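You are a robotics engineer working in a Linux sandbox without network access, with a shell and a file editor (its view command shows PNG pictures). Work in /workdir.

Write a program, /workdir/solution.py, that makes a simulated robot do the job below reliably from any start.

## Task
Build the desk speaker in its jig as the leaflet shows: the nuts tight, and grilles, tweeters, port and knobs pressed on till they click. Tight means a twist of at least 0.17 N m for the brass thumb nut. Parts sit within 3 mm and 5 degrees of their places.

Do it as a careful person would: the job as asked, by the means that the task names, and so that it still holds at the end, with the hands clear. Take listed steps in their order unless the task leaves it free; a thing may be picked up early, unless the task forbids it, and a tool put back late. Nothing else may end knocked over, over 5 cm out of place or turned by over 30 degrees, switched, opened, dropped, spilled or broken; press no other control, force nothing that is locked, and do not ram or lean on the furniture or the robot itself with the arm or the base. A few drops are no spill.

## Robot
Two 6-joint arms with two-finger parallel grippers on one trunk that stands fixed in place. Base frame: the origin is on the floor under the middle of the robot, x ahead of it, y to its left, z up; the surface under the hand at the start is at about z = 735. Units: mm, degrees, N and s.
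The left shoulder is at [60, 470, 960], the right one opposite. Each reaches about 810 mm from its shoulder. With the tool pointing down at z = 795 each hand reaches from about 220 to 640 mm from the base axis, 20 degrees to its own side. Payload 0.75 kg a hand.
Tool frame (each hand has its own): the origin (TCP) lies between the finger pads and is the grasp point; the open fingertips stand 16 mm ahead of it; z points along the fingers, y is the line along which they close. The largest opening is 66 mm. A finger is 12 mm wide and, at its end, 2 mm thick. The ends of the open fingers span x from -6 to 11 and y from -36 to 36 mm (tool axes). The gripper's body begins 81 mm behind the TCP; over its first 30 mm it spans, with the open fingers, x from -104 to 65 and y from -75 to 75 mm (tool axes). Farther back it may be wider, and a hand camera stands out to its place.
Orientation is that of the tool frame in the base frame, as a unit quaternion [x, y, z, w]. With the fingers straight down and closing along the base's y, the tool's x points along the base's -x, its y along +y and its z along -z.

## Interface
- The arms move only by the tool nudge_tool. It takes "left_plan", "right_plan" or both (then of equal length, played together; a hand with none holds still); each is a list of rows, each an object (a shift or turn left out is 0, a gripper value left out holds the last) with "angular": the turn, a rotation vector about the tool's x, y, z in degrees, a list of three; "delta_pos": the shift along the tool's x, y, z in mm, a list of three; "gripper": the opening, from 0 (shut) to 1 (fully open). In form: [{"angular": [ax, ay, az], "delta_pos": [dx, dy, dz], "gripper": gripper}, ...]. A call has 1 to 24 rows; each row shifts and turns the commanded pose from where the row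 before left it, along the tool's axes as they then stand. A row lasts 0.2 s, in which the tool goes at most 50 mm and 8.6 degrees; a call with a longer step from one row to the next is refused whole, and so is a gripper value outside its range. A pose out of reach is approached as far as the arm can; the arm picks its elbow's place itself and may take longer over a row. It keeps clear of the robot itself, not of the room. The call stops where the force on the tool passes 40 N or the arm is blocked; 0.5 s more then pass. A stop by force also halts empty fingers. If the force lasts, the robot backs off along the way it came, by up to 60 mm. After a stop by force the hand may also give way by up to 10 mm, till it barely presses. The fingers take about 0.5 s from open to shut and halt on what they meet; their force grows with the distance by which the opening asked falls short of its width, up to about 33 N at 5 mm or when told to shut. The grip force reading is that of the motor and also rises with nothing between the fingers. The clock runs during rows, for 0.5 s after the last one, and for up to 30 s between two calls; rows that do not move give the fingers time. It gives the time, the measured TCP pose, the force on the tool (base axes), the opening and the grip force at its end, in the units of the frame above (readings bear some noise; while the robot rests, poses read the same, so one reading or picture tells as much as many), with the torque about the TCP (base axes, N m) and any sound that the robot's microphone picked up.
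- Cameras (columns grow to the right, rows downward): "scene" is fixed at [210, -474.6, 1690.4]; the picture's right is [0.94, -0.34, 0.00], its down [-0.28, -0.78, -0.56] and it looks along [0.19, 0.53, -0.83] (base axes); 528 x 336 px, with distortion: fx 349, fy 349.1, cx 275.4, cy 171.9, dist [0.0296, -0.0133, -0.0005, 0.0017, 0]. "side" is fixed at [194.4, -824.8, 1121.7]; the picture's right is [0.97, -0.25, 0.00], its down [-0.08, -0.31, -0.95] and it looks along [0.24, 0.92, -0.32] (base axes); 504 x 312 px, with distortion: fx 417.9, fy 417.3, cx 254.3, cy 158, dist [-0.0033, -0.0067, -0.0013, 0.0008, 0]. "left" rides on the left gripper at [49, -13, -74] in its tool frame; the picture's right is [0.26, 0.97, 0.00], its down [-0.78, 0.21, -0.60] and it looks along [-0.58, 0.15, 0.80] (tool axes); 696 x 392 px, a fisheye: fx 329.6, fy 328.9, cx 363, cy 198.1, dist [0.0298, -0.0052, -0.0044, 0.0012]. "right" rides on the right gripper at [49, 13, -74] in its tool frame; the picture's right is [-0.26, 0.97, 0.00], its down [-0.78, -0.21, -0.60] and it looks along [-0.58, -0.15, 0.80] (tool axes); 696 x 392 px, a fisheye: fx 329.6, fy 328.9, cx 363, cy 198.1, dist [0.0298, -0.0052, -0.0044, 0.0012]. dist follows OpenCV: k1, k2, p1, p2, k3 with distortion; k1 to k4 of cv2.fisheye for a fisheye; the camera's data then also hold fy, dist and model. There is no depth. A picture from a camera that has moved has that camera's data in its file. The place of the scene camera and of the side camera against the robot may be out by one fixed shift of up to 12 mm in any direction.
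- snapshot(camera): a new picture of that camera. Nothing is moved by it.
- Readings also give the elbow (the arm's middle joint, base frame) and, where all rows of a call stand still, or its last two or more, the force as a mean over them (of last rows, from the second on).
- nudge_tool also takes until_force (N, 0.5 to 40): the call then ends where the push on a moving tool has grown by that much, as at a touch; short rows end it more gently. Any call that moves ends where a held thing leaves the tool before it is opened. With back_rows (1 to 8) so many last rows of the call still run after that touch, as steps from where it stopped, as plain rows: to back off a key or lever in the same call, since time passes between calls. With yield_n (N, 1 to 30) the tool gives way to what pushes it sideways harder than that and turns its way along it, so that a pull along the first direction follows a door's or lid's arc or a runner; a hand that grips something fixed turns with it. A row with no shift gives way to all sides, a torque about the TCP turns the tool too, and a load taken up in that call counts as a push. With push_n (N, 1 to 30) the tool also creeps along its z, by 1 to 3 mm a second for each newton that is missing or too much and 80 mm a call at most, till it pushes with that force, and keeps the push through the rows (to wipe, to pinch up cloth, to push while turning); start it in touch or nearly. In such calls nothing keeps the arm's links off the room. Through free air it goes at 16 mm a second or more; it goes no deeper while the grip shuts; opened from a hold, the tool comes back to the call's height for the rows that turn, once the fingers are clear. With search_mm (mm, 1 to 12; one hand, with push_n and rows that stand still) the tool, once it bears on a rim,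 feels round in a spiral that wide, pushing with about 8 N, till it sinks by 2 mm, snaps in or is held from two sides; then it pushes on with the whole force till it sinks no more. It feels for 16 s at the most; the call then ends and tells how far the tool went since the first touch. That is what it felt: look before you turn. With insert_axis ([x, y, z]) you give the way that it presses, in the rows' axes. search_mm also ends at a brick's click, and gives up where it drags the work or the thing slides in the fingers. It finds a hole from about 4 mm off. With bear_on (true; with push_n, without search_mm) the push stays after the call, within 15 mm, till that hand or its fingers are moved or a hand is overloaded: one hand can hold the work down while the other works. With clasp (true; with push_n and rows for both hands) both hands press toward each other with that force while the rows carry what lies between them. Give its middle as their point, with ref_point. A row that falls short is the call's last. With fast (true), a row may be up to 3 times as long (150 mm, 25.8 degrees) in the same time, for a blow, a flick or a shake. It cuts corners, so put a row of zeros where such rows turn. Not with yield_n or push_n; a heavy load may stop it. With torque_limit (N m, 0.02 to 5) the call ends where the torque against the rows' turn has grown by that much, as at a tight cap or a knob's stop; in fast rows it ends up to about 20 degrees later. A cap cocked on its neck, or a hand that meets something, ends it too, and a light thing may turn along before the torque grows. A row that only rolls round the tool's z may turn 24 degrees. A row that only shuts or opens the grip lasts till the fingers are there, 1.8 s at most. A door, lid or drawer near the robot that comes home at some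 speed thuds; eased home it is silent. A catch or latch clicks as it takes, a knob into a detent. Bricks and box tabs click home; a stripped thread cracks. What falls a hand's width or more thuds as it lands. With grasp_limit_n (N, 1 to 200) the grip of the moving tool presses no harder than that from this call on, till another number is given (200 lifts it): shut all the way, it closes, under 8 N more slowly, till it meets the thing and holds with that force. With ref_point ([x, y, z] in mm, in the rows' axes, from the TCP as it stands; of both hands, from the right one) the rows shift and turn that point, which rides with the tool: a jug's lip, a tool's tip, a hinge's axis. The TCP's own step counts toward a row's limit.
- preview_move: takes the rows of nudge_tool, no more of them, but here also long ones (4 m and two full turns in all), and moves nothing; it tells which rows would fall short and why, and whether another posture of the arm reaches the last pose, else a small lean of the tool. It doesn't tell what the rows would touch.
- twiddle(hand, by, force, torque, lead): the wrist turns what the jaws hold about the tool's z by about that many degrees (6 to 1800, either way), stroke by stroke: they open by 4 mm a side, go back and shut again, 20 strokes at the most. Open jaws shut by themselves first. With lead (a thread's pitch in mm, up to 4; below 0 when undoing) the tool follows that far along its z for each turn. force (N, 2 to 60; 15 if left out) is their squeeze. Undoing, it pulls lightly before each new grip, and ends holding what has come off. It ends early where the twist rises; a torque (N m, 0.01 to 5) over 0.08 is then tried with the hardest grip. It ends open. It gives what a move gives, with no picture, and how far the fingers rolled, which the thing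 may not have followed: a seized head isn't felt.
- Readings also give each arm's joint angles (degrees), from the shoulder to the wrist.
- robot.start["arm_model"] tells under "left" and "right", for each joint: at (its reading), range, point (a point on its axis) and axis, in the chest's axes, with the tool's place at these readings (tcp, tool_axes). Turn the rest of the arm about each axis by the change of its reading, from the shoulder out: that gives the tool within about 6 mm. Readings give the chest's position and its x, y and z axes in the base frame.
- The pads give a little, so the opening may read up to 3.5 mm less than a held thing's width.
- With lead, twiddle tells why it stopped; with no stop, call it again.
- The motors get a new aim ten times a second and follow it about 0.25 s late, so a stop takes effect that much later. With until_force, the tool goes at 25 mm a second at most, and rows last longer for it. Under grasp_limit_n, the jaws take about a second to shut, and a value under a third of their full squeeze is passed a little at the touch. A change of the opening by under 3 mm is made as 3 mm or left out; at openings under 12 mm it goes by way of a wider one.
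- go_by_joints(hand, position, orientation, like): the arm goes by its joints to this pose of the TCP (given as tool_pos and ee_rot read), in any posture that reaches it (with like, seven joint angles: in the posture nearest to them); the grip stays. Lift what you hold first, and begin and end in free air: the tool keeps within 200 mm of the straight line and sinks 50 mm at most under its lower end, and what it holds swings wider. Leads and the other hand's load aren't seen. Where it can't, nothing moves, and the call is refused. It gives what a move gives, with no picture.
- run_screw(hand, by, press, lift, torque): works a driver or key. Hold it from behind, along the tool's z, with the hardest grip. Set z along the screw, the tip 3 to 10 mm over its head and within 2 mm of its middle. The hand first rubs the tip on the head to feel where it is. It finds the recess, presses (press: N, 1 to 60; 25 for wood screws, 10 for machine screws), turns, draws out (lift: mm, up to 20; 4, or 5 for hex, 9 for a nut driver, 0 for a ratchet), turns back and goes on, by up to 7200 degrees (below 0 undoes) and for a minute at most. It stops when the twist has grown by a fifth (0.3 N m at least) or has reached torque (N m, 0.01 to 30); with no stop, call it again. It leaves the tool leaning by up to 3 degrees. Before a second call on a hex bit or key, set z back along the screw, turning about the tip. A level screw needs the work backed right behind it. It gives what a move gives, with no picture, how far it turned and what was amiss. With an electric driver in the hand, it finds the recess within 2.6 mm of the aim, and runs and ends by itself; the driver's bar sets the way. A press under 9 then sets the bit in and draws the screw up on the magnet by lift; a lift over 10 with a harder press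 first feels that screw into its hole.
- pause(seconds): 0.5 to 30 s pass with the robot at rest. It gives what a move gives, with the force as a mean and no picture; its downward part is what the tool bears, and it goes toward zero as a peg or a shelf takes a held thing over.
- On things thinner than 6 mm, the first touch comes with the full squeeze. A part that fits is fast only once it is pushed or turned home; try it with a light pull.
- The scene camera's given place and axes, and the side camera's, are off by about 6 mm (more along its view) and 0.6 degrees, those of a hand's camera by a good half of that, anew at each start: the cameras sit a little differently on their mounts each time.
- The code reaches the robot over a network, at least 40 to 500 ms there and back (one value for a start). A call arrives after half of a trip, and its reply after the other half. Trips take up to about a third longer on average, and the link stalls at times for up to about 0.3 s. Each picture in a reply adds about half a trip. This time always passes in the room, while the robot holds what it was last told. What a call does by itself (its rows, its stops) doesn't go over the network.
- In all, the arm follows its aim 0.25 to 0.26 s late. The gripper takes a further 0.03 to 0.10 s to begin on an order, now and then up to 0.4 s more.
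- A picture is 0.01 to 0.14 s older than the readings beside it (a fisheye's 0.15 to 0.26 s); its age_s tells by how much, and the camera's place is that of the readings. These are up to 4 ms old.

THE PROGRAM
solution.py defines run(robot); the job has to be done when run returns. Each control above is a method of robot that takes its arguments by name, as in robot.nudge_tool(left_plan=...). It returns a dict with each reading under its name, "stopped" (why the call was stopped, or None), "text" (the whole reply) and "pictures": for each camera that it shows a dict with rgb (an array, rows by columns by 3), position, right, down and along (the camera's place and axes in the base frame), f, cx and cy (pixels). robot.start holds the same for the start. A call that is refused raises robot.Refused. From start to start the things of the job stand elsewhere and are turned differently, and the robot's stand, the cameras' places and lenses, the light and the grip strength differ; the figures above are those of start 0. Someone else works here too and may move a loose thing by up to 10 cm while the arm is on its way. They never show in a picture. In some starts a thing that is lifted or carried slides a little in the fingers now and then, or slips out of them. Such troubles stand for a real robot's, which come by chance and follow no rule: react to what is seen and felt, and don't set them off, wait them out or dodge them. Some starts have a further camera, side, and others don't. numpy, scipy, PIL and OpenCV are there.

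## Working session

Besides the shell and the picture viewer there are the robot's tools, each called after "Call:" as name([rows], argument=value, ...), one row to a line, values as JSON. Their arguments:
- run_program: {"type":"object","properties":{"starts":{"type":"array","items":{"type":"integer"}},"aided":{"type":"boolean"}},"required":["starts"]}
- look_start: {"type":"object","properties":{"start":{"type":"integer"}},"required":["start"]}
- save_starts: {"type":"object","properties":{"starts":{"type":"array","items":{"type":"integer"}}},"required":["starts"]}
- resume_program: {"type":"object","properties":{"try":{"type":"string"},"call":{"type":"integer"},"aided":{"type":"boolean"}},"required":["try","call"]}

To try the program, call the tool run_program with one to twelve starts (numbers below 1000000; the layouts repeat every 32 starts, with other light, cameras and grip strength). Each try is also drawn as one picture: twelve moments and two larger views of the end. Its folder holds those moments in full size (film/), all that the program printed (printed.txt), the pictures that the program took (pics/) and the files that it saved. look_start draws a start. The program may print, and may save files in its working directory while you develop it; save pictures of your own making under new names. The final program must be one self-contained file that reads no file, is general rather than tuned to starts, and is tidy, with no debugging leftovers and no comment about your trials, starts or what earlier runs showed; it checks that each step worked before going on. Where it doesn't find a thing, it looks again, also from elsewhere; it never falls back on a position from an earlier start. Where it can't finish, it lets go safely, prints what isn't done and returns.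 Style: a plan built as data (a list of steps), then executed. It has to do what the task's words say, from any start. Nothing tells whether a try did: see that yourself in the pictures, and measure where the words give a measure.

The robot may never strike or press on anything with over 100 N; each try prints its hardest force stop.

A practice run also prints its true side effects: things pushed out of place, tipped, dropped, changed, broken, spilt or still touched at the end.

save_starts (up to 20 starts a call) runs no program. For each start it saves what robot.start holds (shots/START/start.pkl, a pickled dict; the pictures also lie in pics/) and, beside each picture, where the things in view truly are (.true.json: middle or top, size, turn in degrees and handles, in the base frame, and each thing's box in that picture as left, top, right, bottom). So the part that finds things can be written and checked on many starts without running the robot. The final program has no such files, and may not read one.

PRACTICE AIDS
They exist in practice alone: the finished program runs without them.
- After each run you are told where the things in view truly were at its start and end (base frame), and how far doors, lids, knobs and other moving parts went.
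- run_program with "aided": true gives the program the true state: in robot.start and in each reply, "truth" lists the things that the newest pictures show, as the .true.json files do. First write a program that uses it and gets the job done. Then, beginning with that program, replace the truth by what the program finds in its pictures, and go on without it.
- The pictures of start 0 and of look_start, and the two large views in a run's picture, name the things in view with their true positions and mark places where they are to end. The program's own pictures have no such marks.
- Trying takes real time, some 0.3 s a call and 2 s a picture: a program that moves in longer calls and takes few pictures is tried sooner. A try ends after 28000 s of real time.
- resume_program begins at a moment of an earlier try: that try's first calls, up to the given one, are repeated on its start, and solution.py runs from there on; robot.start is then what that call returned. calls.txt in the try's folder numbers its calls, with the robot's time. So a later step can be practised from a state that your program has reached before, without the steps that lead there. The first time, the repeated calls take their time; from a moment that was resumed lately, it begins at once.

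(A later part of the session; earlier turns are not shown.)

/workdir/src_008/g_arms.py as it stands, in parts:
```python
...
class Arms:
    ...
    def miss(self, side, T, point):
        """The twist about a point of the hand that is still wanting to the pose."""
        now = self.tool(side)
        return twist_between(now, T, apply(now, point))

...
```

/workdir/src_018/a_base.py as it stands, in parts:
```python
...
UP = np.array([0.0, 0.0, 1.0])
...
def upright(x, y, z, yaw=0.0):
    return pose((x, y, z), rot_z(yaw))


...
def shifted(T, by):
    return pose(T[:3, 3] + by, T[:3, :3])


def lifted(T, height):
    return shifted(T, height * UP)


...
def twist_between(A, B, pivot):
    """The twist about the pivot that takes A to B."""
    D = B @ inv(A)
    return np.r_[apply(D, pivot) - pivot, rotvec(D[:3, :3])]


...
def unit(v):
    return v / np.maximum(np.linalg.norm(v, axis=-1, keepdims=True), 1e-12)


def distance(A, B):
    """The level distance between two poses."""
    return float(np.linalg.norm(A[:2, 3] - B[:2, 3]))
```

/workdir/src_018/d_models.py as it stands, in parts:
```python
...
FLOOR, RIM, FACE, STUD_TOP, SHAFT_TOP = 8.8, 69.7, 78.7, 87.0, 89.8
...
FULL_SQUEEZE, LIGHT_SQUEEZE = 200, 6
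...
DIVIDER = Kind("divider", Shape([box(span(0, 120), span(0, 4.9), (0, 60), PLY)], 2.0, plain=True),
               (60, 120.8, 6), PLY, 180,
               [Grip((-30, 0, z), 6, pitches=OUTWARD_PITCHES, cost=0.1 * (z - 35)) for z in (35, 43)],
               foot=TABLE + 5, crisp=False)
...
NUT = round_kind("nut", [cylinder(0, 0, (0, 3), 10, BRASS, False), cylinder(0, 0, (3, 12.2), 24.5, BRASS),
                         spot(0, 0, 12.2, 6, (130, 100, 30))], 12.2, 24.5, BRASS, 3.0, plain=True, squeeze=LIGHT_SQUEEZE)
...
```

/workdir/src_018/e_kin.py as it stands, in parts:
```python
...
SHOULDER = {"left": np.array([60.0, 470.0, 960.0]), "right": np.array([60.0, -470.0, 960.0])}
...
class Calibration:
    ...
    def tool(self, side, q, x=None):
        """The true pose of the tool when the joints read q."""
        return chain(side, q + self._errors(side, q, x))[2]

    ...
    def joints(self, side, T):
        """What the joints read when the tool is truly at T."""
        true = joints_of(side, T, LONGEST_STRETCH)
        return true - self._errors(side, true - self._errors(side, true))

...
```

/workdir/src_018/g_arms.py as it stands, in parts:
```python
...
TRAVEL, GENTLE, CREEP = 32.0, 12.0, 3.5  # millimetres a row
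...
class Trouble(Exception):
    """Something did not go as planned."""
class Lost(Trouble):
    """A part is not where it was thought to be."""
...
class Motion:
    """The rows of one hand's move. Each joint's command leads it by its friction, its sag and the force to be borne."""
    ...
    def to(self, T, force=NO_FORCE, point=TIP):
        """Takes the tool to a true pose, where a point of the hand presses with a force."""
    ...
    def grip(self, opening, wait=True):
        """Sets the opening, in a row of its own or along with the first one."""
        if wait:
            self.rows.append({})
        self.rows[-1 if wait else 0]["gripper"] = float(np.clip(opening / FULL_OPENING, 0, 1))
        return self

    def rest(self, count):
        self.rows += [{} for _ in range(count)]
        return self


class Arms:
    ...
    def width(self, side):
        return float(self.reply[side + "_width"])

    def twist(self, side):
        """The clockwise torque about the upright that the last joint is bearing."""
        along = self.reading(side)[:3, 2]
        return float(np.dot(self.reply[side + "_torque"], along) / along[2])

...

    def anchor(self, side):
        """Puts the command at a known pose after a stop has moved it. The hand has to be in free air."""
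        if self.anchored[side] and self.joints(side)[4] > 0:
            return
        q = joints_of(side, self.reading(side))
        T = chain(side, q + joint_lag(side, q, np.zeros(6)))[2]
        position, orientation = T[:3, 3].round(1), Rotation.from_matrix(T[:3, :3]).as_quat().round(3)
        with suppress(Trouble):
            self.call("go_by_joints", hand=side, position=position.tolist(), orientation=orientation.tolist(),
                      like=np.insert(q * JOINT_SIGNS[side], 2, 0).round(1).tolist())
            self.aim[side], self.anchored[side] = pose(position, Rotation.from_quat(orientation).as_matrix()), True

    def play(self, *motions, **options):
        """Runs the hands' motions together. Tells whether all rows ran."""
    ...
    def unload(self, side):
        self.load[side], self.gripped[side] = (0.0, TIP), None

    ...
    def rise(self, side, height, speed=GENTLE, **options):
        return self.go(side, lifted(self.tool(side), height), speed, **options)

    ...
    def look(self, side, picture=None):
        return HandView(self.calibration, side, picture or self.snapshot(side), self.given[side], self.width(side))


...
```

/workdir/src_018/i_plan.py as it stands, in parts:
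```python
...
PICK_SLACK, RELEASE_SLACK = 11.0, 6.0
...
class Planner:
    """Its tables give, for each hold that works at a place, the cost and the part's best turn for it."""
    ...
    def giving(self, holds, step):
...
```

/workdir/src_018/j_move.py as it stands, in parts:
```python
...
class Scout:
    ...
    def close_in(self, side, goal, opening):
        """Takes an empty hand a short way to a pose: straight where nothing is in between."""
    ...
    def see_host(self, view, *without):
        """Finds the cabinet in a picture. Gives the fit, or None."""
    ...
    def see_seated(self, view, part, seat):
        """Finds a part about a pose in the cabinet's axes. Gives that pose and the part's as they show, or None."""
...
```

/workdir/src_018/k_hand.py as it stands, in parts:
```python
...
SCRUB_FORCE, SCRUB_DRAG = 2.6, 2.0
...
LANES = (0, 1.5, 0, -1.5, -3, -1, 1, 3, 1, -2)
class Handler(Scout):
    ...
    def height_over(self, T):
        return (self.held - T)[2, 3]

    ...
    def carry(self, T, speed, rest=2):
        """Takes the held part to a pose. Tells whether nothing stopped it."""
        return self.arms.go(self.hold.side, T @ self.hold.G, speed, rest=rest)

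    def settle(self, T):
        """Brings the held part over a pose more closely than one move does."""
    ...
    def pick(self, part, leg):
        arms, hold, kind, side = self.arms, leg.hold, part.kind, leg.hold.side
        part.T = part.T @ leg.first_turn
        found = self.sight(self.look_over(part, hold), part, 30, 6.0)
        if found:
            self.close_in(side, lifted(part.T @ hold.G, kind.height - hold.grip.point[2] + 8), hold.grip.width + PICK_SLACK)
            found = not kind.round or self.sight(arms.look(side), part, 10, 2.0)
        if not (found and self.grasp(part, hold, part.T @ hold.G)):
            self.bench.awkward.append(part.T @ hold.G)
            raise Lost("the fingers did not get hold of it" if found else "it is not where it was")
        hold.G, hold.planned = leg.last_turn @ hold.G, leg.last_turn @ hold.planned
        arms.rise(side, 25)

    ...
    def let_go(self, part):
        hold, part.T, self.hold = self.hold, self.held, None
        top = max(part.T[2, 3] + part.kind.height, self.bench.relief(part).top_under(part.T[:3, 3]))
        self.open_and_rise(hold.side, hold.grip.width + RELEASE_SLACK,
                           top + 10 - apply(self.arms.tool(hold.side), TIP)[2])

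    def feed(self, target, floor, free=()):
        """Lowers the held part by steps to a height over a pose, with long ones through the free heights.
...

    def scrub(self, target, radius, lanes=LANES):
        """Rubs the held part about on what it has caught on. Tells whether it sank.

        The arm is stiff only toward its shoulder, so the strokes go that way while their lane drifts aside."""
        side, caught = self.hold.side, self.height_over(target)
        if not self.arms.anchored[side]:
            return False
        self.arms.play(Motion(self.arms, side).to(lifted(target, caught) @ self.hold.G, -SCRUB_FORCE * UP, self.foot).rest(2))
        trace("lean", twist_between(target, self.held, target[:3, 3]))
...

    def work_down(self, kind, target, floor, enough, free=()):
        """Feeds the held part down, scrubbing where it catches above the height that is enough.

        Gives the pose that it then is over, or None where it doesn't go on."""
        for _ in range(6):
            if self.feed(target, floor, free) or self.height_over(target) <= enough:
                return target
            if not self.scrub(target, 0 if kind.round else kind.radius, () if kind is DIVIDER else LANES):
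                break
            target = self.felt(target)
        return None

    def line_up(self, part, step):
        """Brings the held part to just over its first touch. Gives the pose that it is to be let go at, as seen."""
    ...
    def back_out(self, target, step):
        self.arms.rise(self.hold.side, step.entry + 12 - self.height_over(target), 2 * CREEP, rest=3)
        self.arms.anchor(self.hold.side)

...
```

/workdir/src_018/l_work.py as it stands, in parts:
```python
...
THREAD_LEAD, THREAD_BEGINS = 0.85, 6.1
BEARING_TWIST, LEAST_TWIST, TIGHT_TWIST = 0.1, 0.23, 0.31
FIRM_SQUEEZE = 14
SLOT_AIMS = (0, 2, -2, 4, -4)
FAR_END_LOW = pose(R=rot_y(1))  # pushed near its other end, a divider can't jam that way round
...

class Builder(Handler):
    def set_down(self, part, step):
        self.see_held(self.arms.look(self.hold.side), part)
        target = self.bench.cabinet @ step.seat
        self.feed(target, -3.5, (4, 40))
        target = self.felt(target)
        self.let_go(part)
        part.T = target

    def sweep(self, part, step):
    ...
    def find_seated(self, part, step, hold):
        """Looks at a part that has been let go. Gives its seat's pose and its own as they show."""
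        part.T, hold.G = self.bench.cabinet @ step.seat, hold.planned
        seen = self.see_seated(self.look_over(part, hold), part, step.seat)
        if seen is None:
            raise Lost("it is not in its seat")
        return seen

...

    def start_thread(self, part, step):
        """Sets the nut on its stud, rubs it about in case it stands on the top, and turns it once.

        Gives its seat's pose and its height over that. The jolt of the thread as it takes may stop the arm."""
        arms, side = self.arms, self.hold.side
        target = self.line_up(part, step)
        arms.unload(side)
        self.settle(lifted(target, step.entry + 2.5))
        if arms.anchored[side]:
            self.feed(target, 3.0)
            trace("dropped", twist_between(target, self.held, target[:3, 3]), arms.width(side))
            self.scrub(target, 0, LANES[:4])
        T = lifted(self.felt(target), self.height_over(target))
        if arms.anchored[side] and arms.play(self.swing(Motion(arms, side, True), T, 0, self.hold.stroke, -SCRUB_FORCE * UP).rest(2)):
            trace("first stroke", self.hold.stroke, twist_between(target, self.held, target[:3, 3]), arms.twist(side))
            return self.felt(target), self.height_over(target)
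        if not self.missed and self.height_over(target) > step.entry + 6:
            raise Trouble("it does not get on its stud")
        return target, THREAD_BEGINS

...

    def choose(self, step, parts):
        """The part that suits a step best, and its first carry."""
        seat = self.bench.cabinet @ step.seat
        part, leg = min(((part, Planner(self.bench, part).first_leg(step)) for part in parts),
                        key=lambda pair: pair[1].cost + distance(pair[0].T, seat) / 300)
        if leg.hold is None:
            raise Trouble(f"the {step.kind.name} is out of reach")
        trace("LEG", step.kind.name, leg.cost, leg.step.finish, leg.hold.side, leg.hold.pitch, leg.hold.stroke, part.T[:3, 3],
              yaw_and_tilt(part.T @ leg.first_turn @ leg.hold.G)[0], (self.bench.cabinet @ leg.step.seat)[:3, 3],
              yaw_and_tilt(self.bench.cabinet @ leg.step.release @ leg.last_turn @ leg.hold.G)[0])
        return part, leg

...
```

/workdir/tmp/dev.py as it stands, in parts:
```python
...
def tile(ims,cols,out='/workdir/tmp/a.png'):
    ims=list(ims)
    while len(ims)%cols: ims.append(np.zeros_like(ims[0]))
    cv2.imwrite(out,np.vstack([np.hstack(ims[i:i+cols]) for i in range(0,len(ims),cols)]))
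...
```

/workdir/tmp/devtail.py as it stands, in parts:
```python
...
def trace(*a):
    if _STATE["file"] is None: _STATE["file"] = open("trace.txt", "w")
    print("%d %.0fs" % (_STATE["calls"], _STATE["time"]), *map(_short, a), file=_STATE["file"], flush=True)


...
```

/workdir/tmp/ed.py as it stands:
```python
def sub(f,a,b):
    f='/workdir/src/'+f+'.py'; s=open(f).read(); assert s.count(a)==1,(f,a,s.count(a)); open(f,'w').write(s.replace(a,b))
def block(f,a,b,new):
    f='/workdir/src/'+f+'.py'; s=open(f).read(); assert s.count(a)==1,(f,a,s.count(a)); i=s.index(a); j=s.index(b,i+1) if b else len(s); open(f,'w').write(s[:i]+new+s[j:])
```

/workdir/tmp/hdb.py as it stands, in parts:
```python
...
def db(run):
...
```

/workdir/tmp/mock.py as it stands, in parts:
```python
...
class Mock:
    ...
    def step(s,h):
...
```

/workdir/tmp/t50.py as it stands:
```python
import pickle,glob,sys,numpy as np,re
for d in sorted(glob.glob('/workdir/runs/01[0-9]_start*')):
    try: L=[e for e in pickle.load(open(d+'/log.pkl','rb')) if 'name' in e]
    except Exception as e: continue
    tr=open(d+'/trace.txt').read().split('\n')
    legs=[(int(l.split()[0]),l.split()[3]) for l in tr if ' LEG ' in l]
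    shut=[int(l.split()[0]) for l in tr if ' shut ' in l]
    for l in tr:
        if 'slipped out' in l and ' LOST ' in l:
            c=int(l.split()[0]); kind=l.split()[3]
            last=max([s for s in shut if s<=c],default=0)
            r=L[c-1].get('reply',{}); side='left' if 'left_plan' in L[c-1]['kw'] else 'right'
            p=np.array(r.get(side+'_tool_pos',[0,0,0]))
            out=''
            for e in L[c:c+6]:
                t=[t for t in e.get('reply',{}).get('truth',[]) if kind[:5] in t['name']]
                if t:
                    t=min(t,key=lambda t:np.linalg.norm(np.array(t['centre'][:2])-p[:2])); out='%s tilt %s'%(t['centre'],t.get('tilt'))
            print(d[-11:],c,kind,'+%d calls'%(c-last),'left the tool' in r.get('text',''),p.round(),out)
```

```bash
cd /workdir/tmp; cat ed.py; cat > e1.py <<'E'
exec(open('ed.py').read())
block('k_hand','    def scrub(self, target, radius, lanes=LANES):','    def work_down(','''    def rubbing(self, target, radius, lanes):
        """Rubs the held part about on what it has caught on. Gives lane by lane its sinking and its last stroke's length.

        The arm is stiff only toward its shoulder, so the strokes go that way while their lane drifts aside."""
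        side, caught = self.hold.side, self.height_over(target)
        if not self.arms.anchored[side]:
            return
        self.arms.play(Motion(self.arms, side).to(lifted(target, caught) @ self.hold.G, -SCRUB_FORCE * UP, self.foot).rest(2))
        trace("lean", twist_between(target, self.held, target[:3, 3]))
        yield caught - self.height_over(target), np.inf
        out = unit((target[:3, 3] - SHOULDER[side]) * (1, 1, 0))
        aside = np.cross(UP, out)
        lane, bias, last = (self.held - target)[:3, 3] @ aside, 0.0, np.inf
        for count, goal in enumerate(lanes):
            motion = Motion(self.arms, side)
            turn = upright(0, 0, 0, np.degrees(1.2 / radius) * np.sin(2.4 * count) if radius else 0)
            for row in range(9):
                way = (-1) ** (count + row // 3)
                swing = way * (2 * (row % 3) - 1) / 3 * (1.6 + 0.12 * count)
                T = shifted(target, swing * out + (bias + lane + (goal - lane) * (row + 1) / 9) * aside + caught * UP)
                motion.to(T @ turn @ self.hold.G, way * SCRUB_DRAG * out - SCRUB_FORCE * UP, self.foot)
            if not (self.arms.anchored[side] and self.arms.play(motion)):
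                return
            offset = (self.held - target)[:3, 3]
            trace("scrub", goal, offset @ aside, offset @ out, offset[2], twist_between(target, self.held, target[:3, 3])[3:])
            yield caught - offset[2], abs(offset @ out - last)
            lane, bias, last = goal, np.clip(bias + 0.6 * (goal - offset @ aside), -4, 4), offset @ out

''')
sub('k_hand','''        """Feeds the held part down, scrubbing where it catches''','''        """Feeds the held part down, rubbing it about where it catches''')
sub('k_hand','''            if not self.scrub(target, 0 if kind.round else kind.radius, () if kind is DIVIDER else LANES):
                break
''','''            lanes = self.rubbing(target, 0 if kind.round else kind.radius, () if kind is DIVIDER else LANES)
            if not any(sinking > 2 for sinking, _ in lanes):
                break
''')
sub('k_hand','''        part.T = part.T @ leg.first_turn
''','''        part.T, arms.anchored[side] = part.T @ leg.first_turn, False
''')
sub('l_work','''BEARING_TWIST, LEAST_TWIST, TIGHT_TWIST = 0.1, 0.23, 0.31
FIRM_SQUEEZE = 14
''','''FREE_STROKE, MOST_DRIFT = 5.0, 2.5
IDLE_TWIST, BEARING_TWIST = 0.06, 0.1
# The twist is read with some scatter: a nut is tight once one reading has reached the first of these, or two the second, ...
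TIGHT_TWISTS = (0.35, 0.3, 0.27, 0.25, 0.23, 0.22, 0.21, 0.2)
FIRM_SQUEEZE = 14
''')
sub('l_work','''class Builder(Handler):
''','''def tight(twists):
    return any(twist >= least for twist, least in zip(sorted(twists, reverse=True), TIGHT_TWISTS))


class Builder(Handler):
''')
block('l_work','    def start_thread(self, part, step):','    def choose(','''    def stroke(self, T, start, force, squeeze):
        """Turns the nut at T from an angle to the stroke's end. Gives its axis as it has drawn the hand aside, or None."""
        arms, side, before = self.arms, self.hold.side, self.held
        across = unit(arms.tool(side)[:3, 1] * (1, 1, 0))
        motion = self.swing(Motion(arms, side, True).grip(0), T, start, self.hold.stroke, -force * UP)
        ran = arms.play(motion.rest(2), grasp_limit_n=squeeze)
        drawn, along, turn = (self.held - before)[:3, 3], np.cross(across, UP), np.radians(self.hold.stroke)
        trace("stroke", (T - self.bench.cabinet)[2, 3] - FACE, arms.twist(side), drawn, arms.width(side))
        if not ran or start or self.missed:
            return None
        off = drawn @ along / (1 - np.cos(turn))
        return before[:3, 3] + off * along + (drawn @ across - off * np.sin(turn)) * across

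    def find_stud(self, part, step):
        """Sets the nut on its stud and rubs it about till the stud holds it, or the thread's jolt stops the arm.

        Gives its seat's pose as seen."""
        arms, side = self.arms, self.hold.side
        for _ in range(3):
            target = self.line_up(part, step)
            arms.unload(side)
            self.settle(lifted(target, step.entry + 2.5))
            if arms.anchored[side]:
                self.feed(target, 3.0)
            trace("dropped", twist_between(target, self.held, target[:3, 3]), arms.width(side))
            if any(stroke < FREE_STROKE for _, stroke in self.rubbing(target, 0, LANES)) or not arms.anchored[side]:
                if self.missed or self.height_over(target) < step.entry + 6:
                    return target
            self.back_out(target, step)
            if self.missed:
                raise Lost("it slipped out of the fingers")
        raise Trouble("it does not get on its stud")

    def regrip(self, T, angle):
        """Opens the fingers and turns them back round the nut, by way of the free air after a stop or a miss."""
        arms, side, opening = self.arms, self.hold.side, self.hold.grip.width + PICK_SLACK
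        if arms.anchored[side] and not self.missed:
            arms.play(self.swing(Motion(arms, side, True).grip(opening), T, angle, 0).rest(2))
            if arms.anchored[side] and abs(self.height_over(T)) < 3.5:
                return
        arms.play(Motion(arms, side).grip(opening))
        arms.rise(side, 20)
        arms.anchor(side, anew=True)
        self.carry(lifted(T, 20), TRAVEL)
        self.carry(T, 2 * CREEP, rest=3)

    def tighten(self, T, idle):
        """Turns the nut on by small steps in the hardest grip, as long as it may be bearing and the fingers stay on it.

        idle: the twist that the wrist reads on a free nut. Gives the angle, and the twists beyond that."""
        arms, side, stroke = self.arms, self.hold.side, self.hold.stroke
        for squeeze in (NUT.squeeze, FULL_SQUEEZE):
            arms.play(Motion(arms, side).grip(0), grasp_limit_n=squeeze)
        angle, twists, gripped = 0.0, [0.0], self.held
        while arms.anchored[side] and angle < (stroke if max(twists) > BEARING_TWIST else min(50, stroke)):
            angle += 4 if twists[-1] > BEARING_TWIST else 10
            if arms.play(Motion(arms, side).to(T @ upright(0, 0, 0, -angle) @ self.hold.G).rest(1)) and not self.missed:
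                twists.append(arms.twist(side) - idle)
            trace("tighten", angle, arms.twist(side) - idle, twist_between(T, self.held, T[:3, 3]), arms.width(side))
            gripped = self.held if angle <= 10 else gripped
            if self.missed or tight(twists) or (max(twists) > BEARING_TWIST and distance(self.held, gripped) > MOST_DRIFT):
                break
        return angle, twists

    def nut_rise(self, part, seat, missed):
        """How much higher than thought the nut stands on its stud, as far as one picture is to be believed."""
        seen = self.see_seated(self.arms.look(self.hold.side), part, seat)
        if distance(*seen) > 7 if seen else missed:
            self.let_go(part)
            raise Lost("it has fallen off its stud")
        return 0.7 * (seen[1] - seen[0])[2, 3] if seen else 0

    def run_down(self, part, step, seat, height, angle=0, axes=()):
        """Turns the nut down stroke by stroke in a light grip. Near the end each stroke begins by tightening.

        angle: how far the hand is turned so far. axes: where the nut's axis has been felt."""
        arms, hold, side, stroke = self.arms, self.hold, self.hold.side, self.hold.stroke
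        hold.G, idle, twists, axes = hold.planned, [IDLE_TWIST], [], list(axes)
        for count in range(5000 // stroke + 6):
            felt = np.median([axis for axis in axes if axis is not None] or [seat[:3, 3]], axis=0)
            centred, missed = shifted(seat, (felt - seat[:3, 3]) * min(1, stroke / 180) * (1, 1, 0)), self.missed
            trace("centred", (centred - seat)[:2, 3])
            self.regrip(lifted(centred, height), angle)
            if missed or count % (450 // stroke) == 0:
                height += self.nut_rise(part, lifted(step.seat, height), missed)
            T, angle, latest = lifted(centred, np.clip(height, 0, step.entry)), 0, [0.0]
            if height < 2 or count * stroke > 2600 or missed:
                angle, latest = self.tighten(T, np.median(idle))
            twists += latest
            if tight(twists):
                return self.let_go(part)
            if angle < stroke and arms.anchored[side] and not self.missed and max(latest) < 1.6 * BEARING_TWIST:
                axes.append(self.stroke(T, angle, SCRUB_FORCE * (height > 5), FIRM_SQUEEZE if angle else NUT.squeeze))
                idle += [arms.twist(side)] * (axes[-1] is not None)
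                angle = stroke
            height = max(0, height - THREAD_LEAD * angle / 360)
        self.let_go(part)
        raise Trouble("it does not get tight")

    def screw_on(self, part, step):
        """Puts the nut on its stud, gives it a first turn before the fingers open, and runs it down."""
        target, side = self.find_stud(part, step), self.hold.side
        if not self.arms.anchored[side]:
            return self.run_down(part, step, target, THREAD_BEGINS)
        seat = self.felt(target)
        axis = self.stroke(lifted(seat, self.height_over(target)), 0, FIRST_TURN_FORCE, NUT.squeeze)
        self.run_down(part, step, seat, THREAD_BEGINS - 1, self.hold.stroke, [axis])

    def resume(self, part, step):
        """Goes on with a nut that stands on its stud already."""
        holds = Planner(self.bench, part).giving(step)
        if not holds:
            raise Trouble("the nut is out of reach")
        hold = min(holds, key=lambda hold: holds[hold][0])
        hold.G = hold.planned = holds[hold][1] @ hold.G
        seat, T = self.find_seated(part, step, hold)
        self.close_in(hold.side, lifted(seat, 30) @ hold.G, hold.grip.width + PICK_SLACK)
        host, self.hold = self.see_host(self.arms.look(hold.side), part), hold
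        seat, height = host.T @ step.seat if host else seat, np.clip((T - seat)[2, 3], 0, THREAD_BEGINS)
        self.carry(lifted(seat, height), 2 * CREEP)
        self.run_down(part, step, seat, height)

''')
sub('l_work','''FREE_STROKE, MOST_DRIFT = 5.0, 2.5
''','''FREE_STROKE, MOST_DRIFT, FIRST_TURN_FORCE = 5.0, 2.5, 4.0
''')
sub('g_arms','''    def anchor(self, side):
''','''    def anchor(self, side, anew=False):
''')
sub('g_arms','''        if self.anchored[side] and self.joints(side)[4] > 0:''','''        if self.anchored[side] and self.joints(side)[4] > 0 and not anew:''')
E
python e1.py; grep -n "giving(" ../src/*.py
```

```text
def sub(f,a,b):
    f='/workdir/src/'+f+'.py'; s=open(f).read(); assert s.count(a)==1,(f,a,s.count(a)); open(f,'w').write(s.replace(a,b))
def block(f,a,b,new):
    f='/workdir/src/'+f+'.py'; s=open(f).read(); assert s.count(a)==1,(f,a,s.count(a)); i=s.index(a); j=s.index(b,i+1) if b else len(s); open(f,'w').write(s[:i]+new+s[j:])
../src/i_plan.py:119:    def giving(self, holds, step):
../src/i_plan.py:172:        taking, giving = self.taking(self.holds, self.part.T), self.giving(self.holds, step)
../src/i_plan.py:180:                for hold, (cost, turn) in self.giving(first, stop).items():
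../src/l_work.py:278:        holds = Planner(self.bench, part).giving(step)
```

```bash
cd /workdir/tmp; python t50.py 2>&1 | grep -v "nut +1 calls" | cut -c1-200; ls ../runs | cut -c1-3 | uniq -c | tr '\n' ' '; grep -l "left the tool" ../runs/0*/trace.txt 2>/dev/null | tr '\n' ' '
```

```text
/013_start5 226 baffle +2 calls True [405. 360. 851.] 
015_start19 115 divider +3 calls True [516. 145. 897.] [530.0, 38.0, 774.0] tilt 0
015_start26 354 baffle +8 calls True [478.  24. 844.] [519.0, 13.0, 825.0] tilt 9
/015_start4 33 battery +2 calls True [298. 203. 836.] [304.0, 230.0, 744.0] tilt 0
016_start15 355 pad +1 calls False [474.  15. 812.] [486.0, 11.0, 758.0] tilt 0
016_start22 384 nut +23 calls True [407. -73. 821.] [429.0, -41.0, 826.0] tilt 0
016_start22 580 nut +2 calls True [335. -53. 840.] [331.0, -40.0, 747.0] tilt 90
016_start22 967 driver +2 calls True [339.  22. 865.] [368.0, 15.0, 755.0] tilt 65
016_start22 1309 grille +10 calls True [ 433. -320.  776.] [420.0, -296.0, 742.0] tilt 0
016_start28 557 nut +33 calls True [ 482. -105.  847.] [479.0, -91.0, 826.0] tilt 0
016_start28 1076 driver +2 calls True [310. -22. 798.] [310.0, -13.0, 751.0] tilt 0
016_start28 1953 tweeter +2 calls True [ 398. -131.  881.] [389.0, -80.0, 750.0] tilt 67
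016_start28 2122 tweeter +1 calls True [ 440. -280.  785.] [389.0, -80.0, 750.0] tilt 67
016_start30 499 nut +23 calls True [ 463. -102.  843.] [479.0, -91.0, 826.0] tilt 0
016_start31 210 baffle +2 calls True [362. 452. 886.] [420.0, 448.0, 759.0] tilt 0
/016_start6 490 baffle +2 calls True [407. 361. 879.] [467.0, 355.0, 759.0] tilt 0
/016_start6 1080 knob +3 calls True [ 614. -207.  875.] 
/016_start8 580 driver +1 calls True [ 375. -155.  799.] [377.0, -167.0, 751.0] tilt 0
/016_start8 967 tweeter +4 calls True [ 482. -105.  880.] [483.0, -143.0, 747.0] tilt 179
018_start35 417 nut +2 calls True [527. 151. 859.] [529.0, 151.0, 820.0] tilt 0
018_start36 523 baffle +8 calls True [424.  18. 852.] [384.0, 27.0, 787.0] tilt 44
018_start39 46 amplifier +1 calls True [351.  20. 843.] [349.0, 38.0, 775.0] tilt 0
018_start39 1097 knob +42 calls True [511. 108. 841.] 
018_start41 790 driver +3 calls True [ 514. -219.  875.] [508.0, -234.0, 755.0] tilt 65
018_start55 989 tweeter +35 calls True [470. 151. 847.] [468.0, 158.0, 816.0] tilt 0
      1 003       1 004       3 005       3 006       6 007       6 008       4 009       4 010       4 011       2 012      12 013      12 014      12 015      12 016      12 017      12 018 ../runs/008_start16/trace.txt ../runs/008_start2/trace.txt ../runs/008_start5/trace.txt ../runs/013_start5/trace.txt ../runs/014_start17/trace.txt ../runs/014_start21/trace.txt ../runs/015_start19/trace.txt ../runs/015_start26/trace.txt ../runs/015_start4/trace.txt ../runs/016_start11/trace.txt ../runs/016_start13/trace.txt ../runs/016_start14/trace.txt ../runs/016_start20/trace.txt ../runs/016_start22/trace.txt ../runs/016_start28/trace.txt ../runs/016_start29/trace.txt ../runs/016_start30/trace.txt ../runs/016_start31/trace.txt ../runs/016_start6/trace.txt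 ../runs/016_start8/trace.txt ../runs/017_start0/trace.txt ../runs/017_start12/trace.txt ../runs/017_start21/trace.txt ../runs/018_start32/trace.txt ../runs/018_start33/trace.txt ../runs/018_start34/trace.txt ../runs/018_start35/trace.txt ../runs/018_start36/trace.txt ../runs/018_start37/trace.txt ../runs/018_start39/trace.txt ../runs/018_start41/trace.txt ../runs/018_start45/trace.txt ../runs/018_start55/trace.txt 
```

```bash
cd /workdir/tmp; cat dev.py | head -60; cat g1.py | head -50; for x in "016_start22 580" "016_start22 967" "016_start28 1953" "016_start8 967" "016_start6 1080" "018_start41 790" "018_start39 1097"; do set -- $x; echo $x; awk -v a=$2 '$1>=a && $1<=a+14' ../runs/$1/trace.txt | grep -E "look for" | cut -c1-120; done; ls ../runs/018_start41/pics | tail -4
```

```text
import sys,glob,pickle,json,time
for f in sorted(glob.glob('/workdir/src/[a-z]_*.py')): exec(compile(open(f).read(),f,'exec'))
np.set_printoptions(suppress=True,precision=2,linewidth=200)
def loadpic(f):
    p=json.load(open(f.replace('.png','.json')))
    p={k:(np.array(v) if isinstance(v,list) else v) for k,v in p.items()}
    p['rgb']=cv2.imread(f)[...,::-1].copy(); return p
def campose(p): return pose(p['position'],Rotation.from_matrix(np.array([p['right'],p['down'],p['along']]).T).as_matrix())
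def overlay(view,things,s=2,box=None,others=(),gamma=.8,rgb=None):
    im=view.image if rgb is None else rgb
    im=(255*(np.clip(im,0,255)/255.)**gamma*np.where(view.free,1,.8)[...,None]).astype(np.uint8)[...,::-1]
    x0,y0,x1,y1=box or (0,0,*view.size)
    z=cv2.warpAffine(im,np.array([[s,0,-x0*s],[0,s,-y0*s]],float),(int((x1-x0)*s),int((y1-y0)*s)),flags=cv2.INTER_CUBIC)
    for i,(sh,T) in enumerate(things):
        rows,st=sh.seen(view,T,[t for j,t in enumerate(things) if j!=i]+list(others),most=5000)
        if not len(rows): continue
        px,n=view.normals(apply(T,rows[:,:3]),rows[:,3:6]@T[:3,:3].T); off,m=view.edge_offsets(px,n,st,2)
        for p,o,k in zip(px,off,m): cv2.circle(z,tuple(np.rint((p-[x0,y0])*s*16).astype(int)),14,(0,255,0) if abs(o)<1 and k>.02 else (255,0,255),-1,cv2.LINE_AA,4)
    return z
def tile(ims,cols,out='/workdir/tmp/a.png'):
    ims=list(ims)
    while len(ims)%cols: ims.append(np.zeros_like(ims[0]))
    cv2.imwrite(out,np.vstack([np.hstack(ims[i:i+cols]) for i in range(0,len(ims),cols)]))
def trace(*a): print(*[np.round(x,2) if isinstance(x,(float,np.ndarray)) else x for x in a])
NAMES={'amplifier':'control amplifier','battery':'battery pack','divider':'ply divider','pad':'damping pad','baffle':'front baffle','nut':'brass thumb nut','driver':'full range driver','grille':'driver grille','tweeter':'small tweeter'}
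def trace_fit(*a): pass
from hdb import *
LAY=pickle.load(open('lay.pkl','rb'))
def bench_of(s):
    W,C=LAY[s]; cal=Calibration(); cal.x[24:]=*C[:2,3],0; b=Bench(cal)
    D=[T for n,T in W if n=='divider']
    b.add(FULL_RACK,upright(*(D[0][:2,3]+D[1][:2,3])/2,DIVIDER.foot,yaw_of(D[0])))
    for n,T in W:
        if n!='divider': b.add(KINDS[n],upright(*T[:2,3],KINDS[n].foot,yaw_of(T)))
    return b
def advance(b,part):
    """the bench when the part is needed, as the last of its kind"""
    import copy
    c=Bench(b.calibration); c.fixtures=b.fixtures; c.parts=[p if p is part else Part(p.kind,p.T) for p in b.parts]
    last=max(i for i,st in enumerate(PLAN) if st.kind is part.kind)
    for st in PLAN[:last]:
        o=[p for p in c.loose(st.kind) if p is not part]
        if o: c.mark_fitted(o[0],st.seat)
    return c
def ease(P,T):
    holds=[Hold(s,g,t) for s in SIDES for g in P.kind.grips for t in g.turns]; tb=P.taking(holds,T)
    if not tb: return np.inf,None
    h=min(tb,key=lambda h:tb[h][0]); U=T@tb[h][1]@h.G
    return tb[h][0],(h.side[0],h.pitch,int(yaw_and_tilt(U)[0]),np.round(P.relief.depths(apply(U,P.points[h.side,PICK_SLACK]))).astype(int).tolist())
if __name__=='__main__':
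  for s in map(int,sys.argv[1:]):
    b=bench_of(s); C=b.cabinet
    for p in b.parts:
        d=(p.T-C)[:2,3]
        if p.kind in(DIVIDER,PAD,BAFFLE): continue
        P=Planner(advance(b,p),p); c,h=ease(P,p.T)
        if c>4.5:
            print(s,C[:2,3].astype(int),p.kind.name,d.astype(int),'cost %.1f'%c,h)
            if d[0]>70:
                print('      ',' '.join('%d:%.0f'%(y,min(99,ease(P,shifted(p.T,np.array([max(0,94+min(p.kind.size)/2-d[0]),y-d[1],0])))[0])) for y in (-220,-200,-180,-160,-140,-120,80,100,120,140,160,180)))
016_start22 580
584 1216s look for nut [334.0 -54.0 816.5] False None
587 1221s look for nut [334.0 -54.0 816.5] False None
590 1226s look for nut [328.1 -140.5 734.3] False None
594 1234s look for nut [328.1 79.5 734.3] False None
016_start22 967
971 1955s look for driver [336.3 20.7 823.5] False None
974 1960s look for driver [336.3 20.7 823.5] False None
977 1964s look for driver [328.1 79.5 734.3] False None
981 1973s look for driver [328.1 -140.5 734.3] False None
016_start28 1953
1958 3640s look for tweeter [403.9 -113.1 838.4] False None
1961 3645s look for tweeter [403.9 -113.1 838.4] False None
1964 3649s look for tweeter [369.7 -183.5 734.3] False None
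016_start8 967
971 1964s look for tweeter [482.8 -116.9 848.2] True [478.6 -146.1 734.7]
976 1974s look for tweeter [478.6 -146.1 734.7] True [477.8 -146.4 735.5]
981 1986s look for tweeter [477.8 -146.4 735.5] True [478.5 -146.2 735.1]
016_start6 1080
1084 2150s look for knob [609.7 -193.6 846.3] True [686.5 -114.3 734.9]
018_start41 790
794 1518s look for driver [515.0 -218.4 834.4] False None
797 1522s look for driver [515.0 -218.4 834.4] False None
800 1528s look for driver [533.7 -141.9 734.3] False None
803 1533s look for driver [533.7 -361.9 734.3] False None
018_start39 1097
1101 2439s look for knob [521.5 104.4 821.8] False None
1104 2444s look for knob [521.5 104.4 821.8] False None
1107 2449s look for knob [537.6 80.9 734.3] False None
1110 2455s look for knob [337.6 80.9 734.3] False None
992_left.json
992_left.png
994_left.json
994_left.png
```

```bash
cd /workdir/tmp; cat hdb.py | head -40; ls ../runs/016_start22/pics | grep png | awk -F_ '$1>=580 && $1<=590' | tr '\n' ' '; cat > p1.py <<'E'
from dev import *
ims=[]
for r,c in [('016_start22',584),('016_start22',971),('016_start28',1958),('016_start8',971),('018_start41',794),('018_start39',1101)]:
    f=[g for k in range(-1,2) for g in glob.glob('/workdir/runs/%s/pics/%03d_*.png'%(r,c+k))]
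    print(r,f); ims.append(cv2.imread(f[0]))
tile(ims,2)
E
python p1.py
```

```text
"""database of fits with prior and truth"""
from dev import *
import os,re
KINDS={k.name:k for k in (BATTERY,AMPLIFIER,DIVIDER,PAD,BAFFLE,NUT,DRIVER,GRILLE,TWEETER,PORT,KNOB)}
NAMES.update(port='port',knob='knob')
def nums(s): return np.array([float(x) for x in re.findall(r'-?\d+\.?\d*',s)])
def db(run):
    L=pickle.load(open(f'/workdir/runs/{run}/log.pkl','rb'))
    files=sorted((f for f in glob.glob(f'/workdir/runs/{run}/pics/*.png') if not os.path.basename(f).startswith('000')),key=lambda f:int(os.path.basename(f).split('_')[0]))
    tr={}; legs=[]
    for l in open(f'/workdir/runs/{run}/trace.txt'):
        w=l.split()
        if len(w)<3 or not w[0].isdigit(): continue
        if w[2] in('sight','held','seated'): tr[(int(w[0]),w[2])]=(w[3],nums(' '.join(w[4:])))
        if w[2]=='LEG': legs.append((int(w[0]),w[3],w[5],w[6],int(w[7])))
    k=-1; out=[]; width={}; truth=[]; lastleg=None
    for l in L:
        if l.get('name')=='snapshot' and 'reply' in l: k+=1
        if 'reply' in l:
            width.update({h:l['reply'][h+'_width'] for h in SIDES if h+'_width' in l['reply']}); truth=l['reply'].get('truth',truth)
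        if 'fit' in l:
            f=dict(l,run=run,file=files[k],width=width[l['side']],truth=truth)
            if (l['call'],l['fit']) in tr:
                f['name'],n=tr[(l['call'],l['fit'])]; f['n']=n; kind=KINDS[f['name']]; T=l['poses'][0]
                f['leg']=[g for g in legs if g[0]<l['call']][-1]
                c=apply(T,kind.middle); cands=[t for t in truth if NAMES[kind.name] in t['name'] and np.linalg.norm(np.array(t['centre'])-c)<40]
                f['true']=min(cands,key=lambda t:np.linalg.norm(np.array(t['centre'])-c)) if cands else None
                if l['fit']=='held':
                    f['slid']=n[8]>n[0]+.12; tw=np.kron(np.eye(2),l['tool'][:3,:3])@(n[9:15] if f['slid'] else n[2:8]); pads=apply(l['tool'],PINCH)
                    f['prior']=turned(shifted(T,-tw[:3]),rot(tw[3:]).T,pads); f['first']=f['leg']!=lastleg; lastleg=f['leg']
            out.append(f)
    return out
def view_of(f):
    v=View(loadpic(f['file']),f['cam']); v.tool=f['tool']; v.side=f['side']; v.q=f['q']
    for c in finger_pieces(f['width']): v.hide(apply(f['tool'],c))
    v.gains=white_balance(v); return v
def crop(f,T,z,half,size=330,things=None,label=''):
    v=view_of(f); c=v.project(apply(T,(0,0,z))); r=max(12,half*329/np.linalg.norm(apply(T,(0,0,z))-v.eye)); s=size/2/r
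    if things: im=overlay(v,things,s,(c[0]-r,c[1]-r,c[0]+r+1,c[1]+r+1))[:size,:size]
    else:
580_right.png 589_right.png 016_start22 []Traceback (most recent call last):
  File "/workdir/tmp/p1.py", line 5, in <module>
    print(r,f); ims.append(cv2.imread(f[0]))
                                      ~^^^
IndexError: list index out of range
```

View /workdir/tmp/a.png

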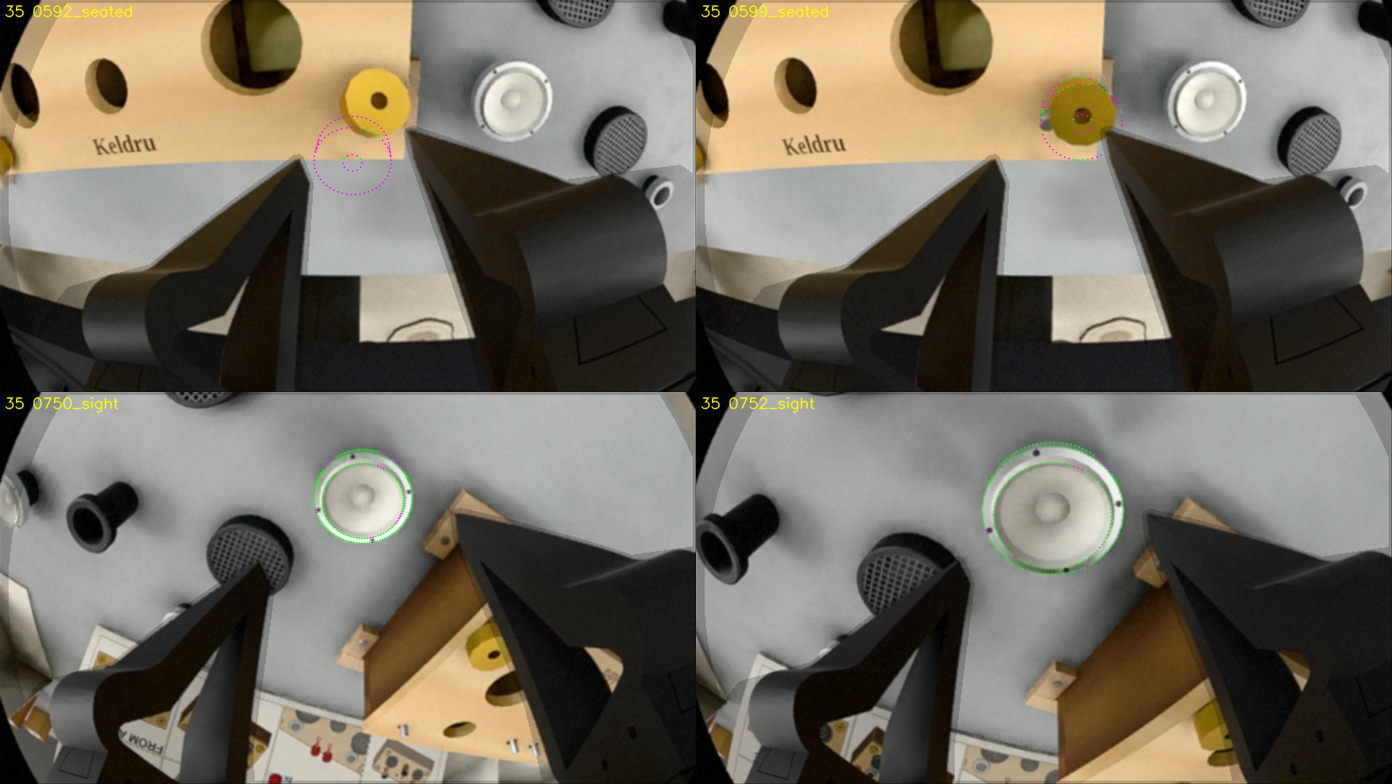

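```bash
cd /workdir/tmp; cat > p1.py <<'E'
from hdb import *
ims=[]
for r,c in [('016_start22',584),('016_start22',971),('016_start28',1958),('016_start8',971),('018_start41',794),('018_start39',1101)]:
    f=[f for f in db(r) if f['fit']=='stray' and f['call']==c][0]
    ims.append(cv2.imread(f['file']))
tile(ims,2)
E
python p1.py
```

```text
(no output)
```

View /workdir/tmp/a.png

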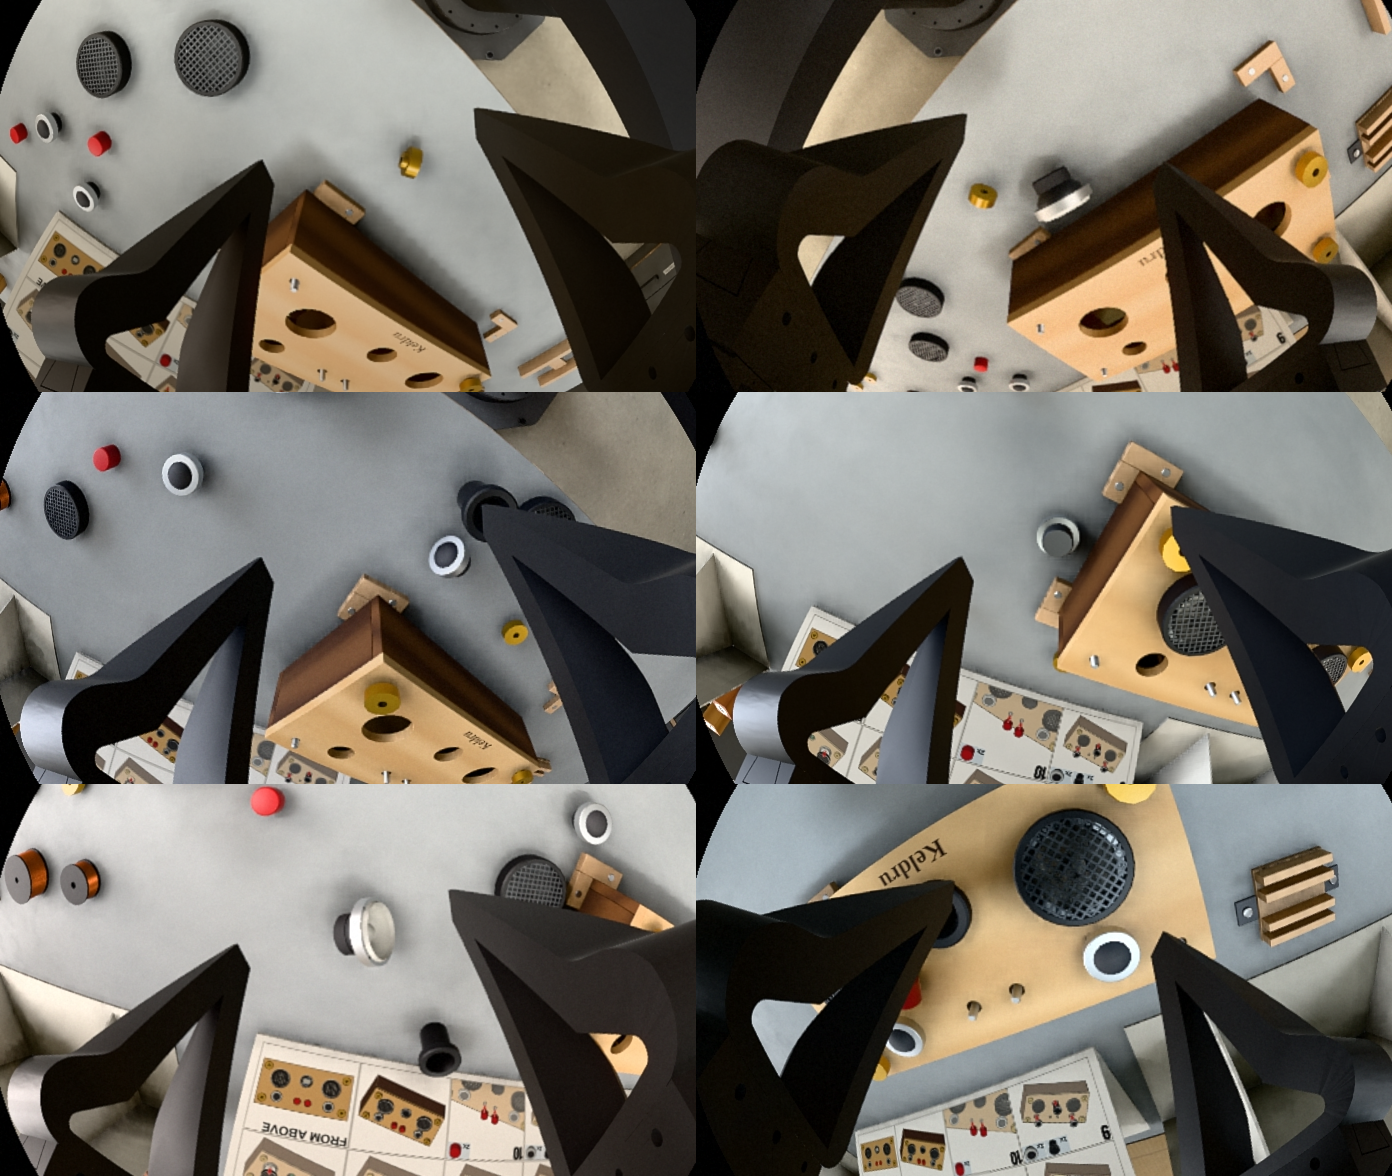

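```bash
cd /workdir; grep -n -A4 "^def pointing" src/e_kin.py; grep -n "FINGERS_DOWN =" src/*.py; cat src/i_sweep.py | head -60; cat tmp/build.py
```

```text
14:def pointing(yaw=0.0, pitch=0.0):
15-    """Fingers down, pitched away from the camera's side."""
16-    return rot_z(yaw) @ rot_y(-pitch) @ FINGERS_DOWN
17-
18-
src/e_kin.py:11:FINGERS_DOWN = np.diag([-1.0, 1.0, -1.0])


# ---------------------------------------------------------------------------------------------
# Getting at awkward parts. The fingers can't get down behind the cabinet, but the amplifier's board can
# ---------------------------------------------------------------------------------------------

LANE = (92.0, 154.0)  # between the jig and the stands, in the cabinet's axes
LANE_END = 195.0
SWEEP_GAP, SWEEP_HEIGHT = 10.0, 4.5
SWEEP_LEAN, LEAN_RUN = 8.0, 80.0
HARD_TO_TAKE = 8.0
RAIL, BAFFLE_SHIFT, BAFFLE_TIP = 46.0, 65.0, 7.6


def footprint(kind, T):
    """The middle of a part and its half sizes along the level axes."""
    half = np.full(2, kind.radius) if kind.round else np.abs(T[:2, :2]) @ kind.size / 2
    return T[:2, 3], half


class Sweep(Step):
    """A push along the lane, one way or the other, with one of the amplifier's edges leading.

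    It begins leaning toward the shoulder at the lane's end, which lends that arm some reach.
    loads: the parts that it takes along, each with the pose that it should end at."""

    def __init__(self, bench, target, way, yaw):
        places = {part: footprint(part.kind, inv(bench.cabinet) @ part.T) for part in bench.parts}
        (x, y), (_, reach) = places[target]
        _, (breadth, depth) = footprint(AMPLIFIER, upright(0, 0, 0, yaw))
        x, front = np.clip(x, LANE[0] + breadth, LANE[1] - breadth), way * y - reach - SWEEP_GAP
        seat = upright(x, way * (front - depth), TABLE - CABINET_FOOT, yaw)
        out = unit(apply(inv(bench.cabinet @ seat), SHOULDER[SIDES[way < 0]]) * (-1, -1, 0))
        self.lean = Slant(-np.sign(out) * AMPLIFIER.shape.high, SWEEP_LEAN * np.cross(out, UP), (0, 0, 0))
        super().__init__(AMPLIFIER, seat, finish="sweep", release=self.lean, hover=(0, 0, RIM + 6))
        self.way, self.length = way, 0.0
        leads = self.line_up({part: (middle * (1, way) - (x, front), half) for part, (middle, half) in places.items()
                              if part.kind.foot == TABLE and part.kind is not AMPLIFIER}, breadth)
        relief = bench.relief(*leads)
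        outline = np.array([(a, b, SWEEP_HEIGHT) for a in np.linspace(-1, 1, 25) * breadth for b in np.linspace(-1, 1, 25) * depth])
        for length in np.arange(0, LANE_END - front - reach, 3.0):
            noses = [(places[part][0][0] + s * places[part][1][0], way * (front + length + lead + places[part][1][1] + 5), 8)
                     for part, (lead, ahead) in leads.items() if length + lead > ahead for s in np.linspace(-0.7, 0.7, 15)]
            points = np.vstack([outline + (x, way * (front - depth + length), 0), *noses])
            if relief.depths(apply(bench.cabinet, points))[0] > 0:
                break
            self.length = length
        self.loads = {part: shifted(part.T, (self.length + lead - ahead) * way * bench.cabinet[:3, 1])
                      for part, (lead, ahead) in leads.items() if self.length + lead > ahead}

    @staticmethod
    def line_up(places, breadth):
        """For each part that lies in the way, how far it will run ahead of the edge, and how far ahead it lies now."""
        leads = {}
        for part, ((x, ahead), (_, reach)) in sorted(places.items(), key=lambda item: item[1][0][1]):
            if abs(x) < breadth - 5 and reach < ahead:
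                behind = [lead + np.sqrt(max(0, (reach + places[other][1][1]) ** 2 - (x - places[other][0][0]) ** 2))
                          for other, (lead, _) in leads.items()]
                leads[part] = max([reach] + behind), ahead
        return leads
"""build.py [final] [start:steps ...]"""
import sys,glob,pickle,re,ast
src=''.join(open(f).read() for f in sorted(glob.glob('/workdir/src/[a-z]_*.py')))
if sys.argv[1:2]==['final']:
    lines=src.split('\n'); drop=set()
    for n in ast.walk(ast.parse(src)):
        if isinstance(n,ast.Expr) and isinstance(n.value,ast.Call) and getattr(n.value.func,'id','').startswith('trace'): drop|=set(range(n.lineno-1,n.end_lineno))
    src='\n'.join(l for i,l in enumerate(lines) if i not in drop)
else:
    steps={}
    for a in sys.argv[1:]:
        s,l,*v=a.split(':'); st=pickle.load(open(f'/workdir/shots/{s}/start.pkl','rb')) if s!='x' else {'left_tool_pos':(0,0,0)}
        steps[tuple(round(v) for v in st['left_tool_pos'])]=([int(i) for i in l.split(',') if i] if l!='all' else list(range(20)),v)
    src+=open('/workdir/tmp/devtail.py').read()+f'\n\n_STEPS = {steps}\n'
compile(src,'solution.py','exec'); open('/workdir/solution.py','w').write(src)
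```

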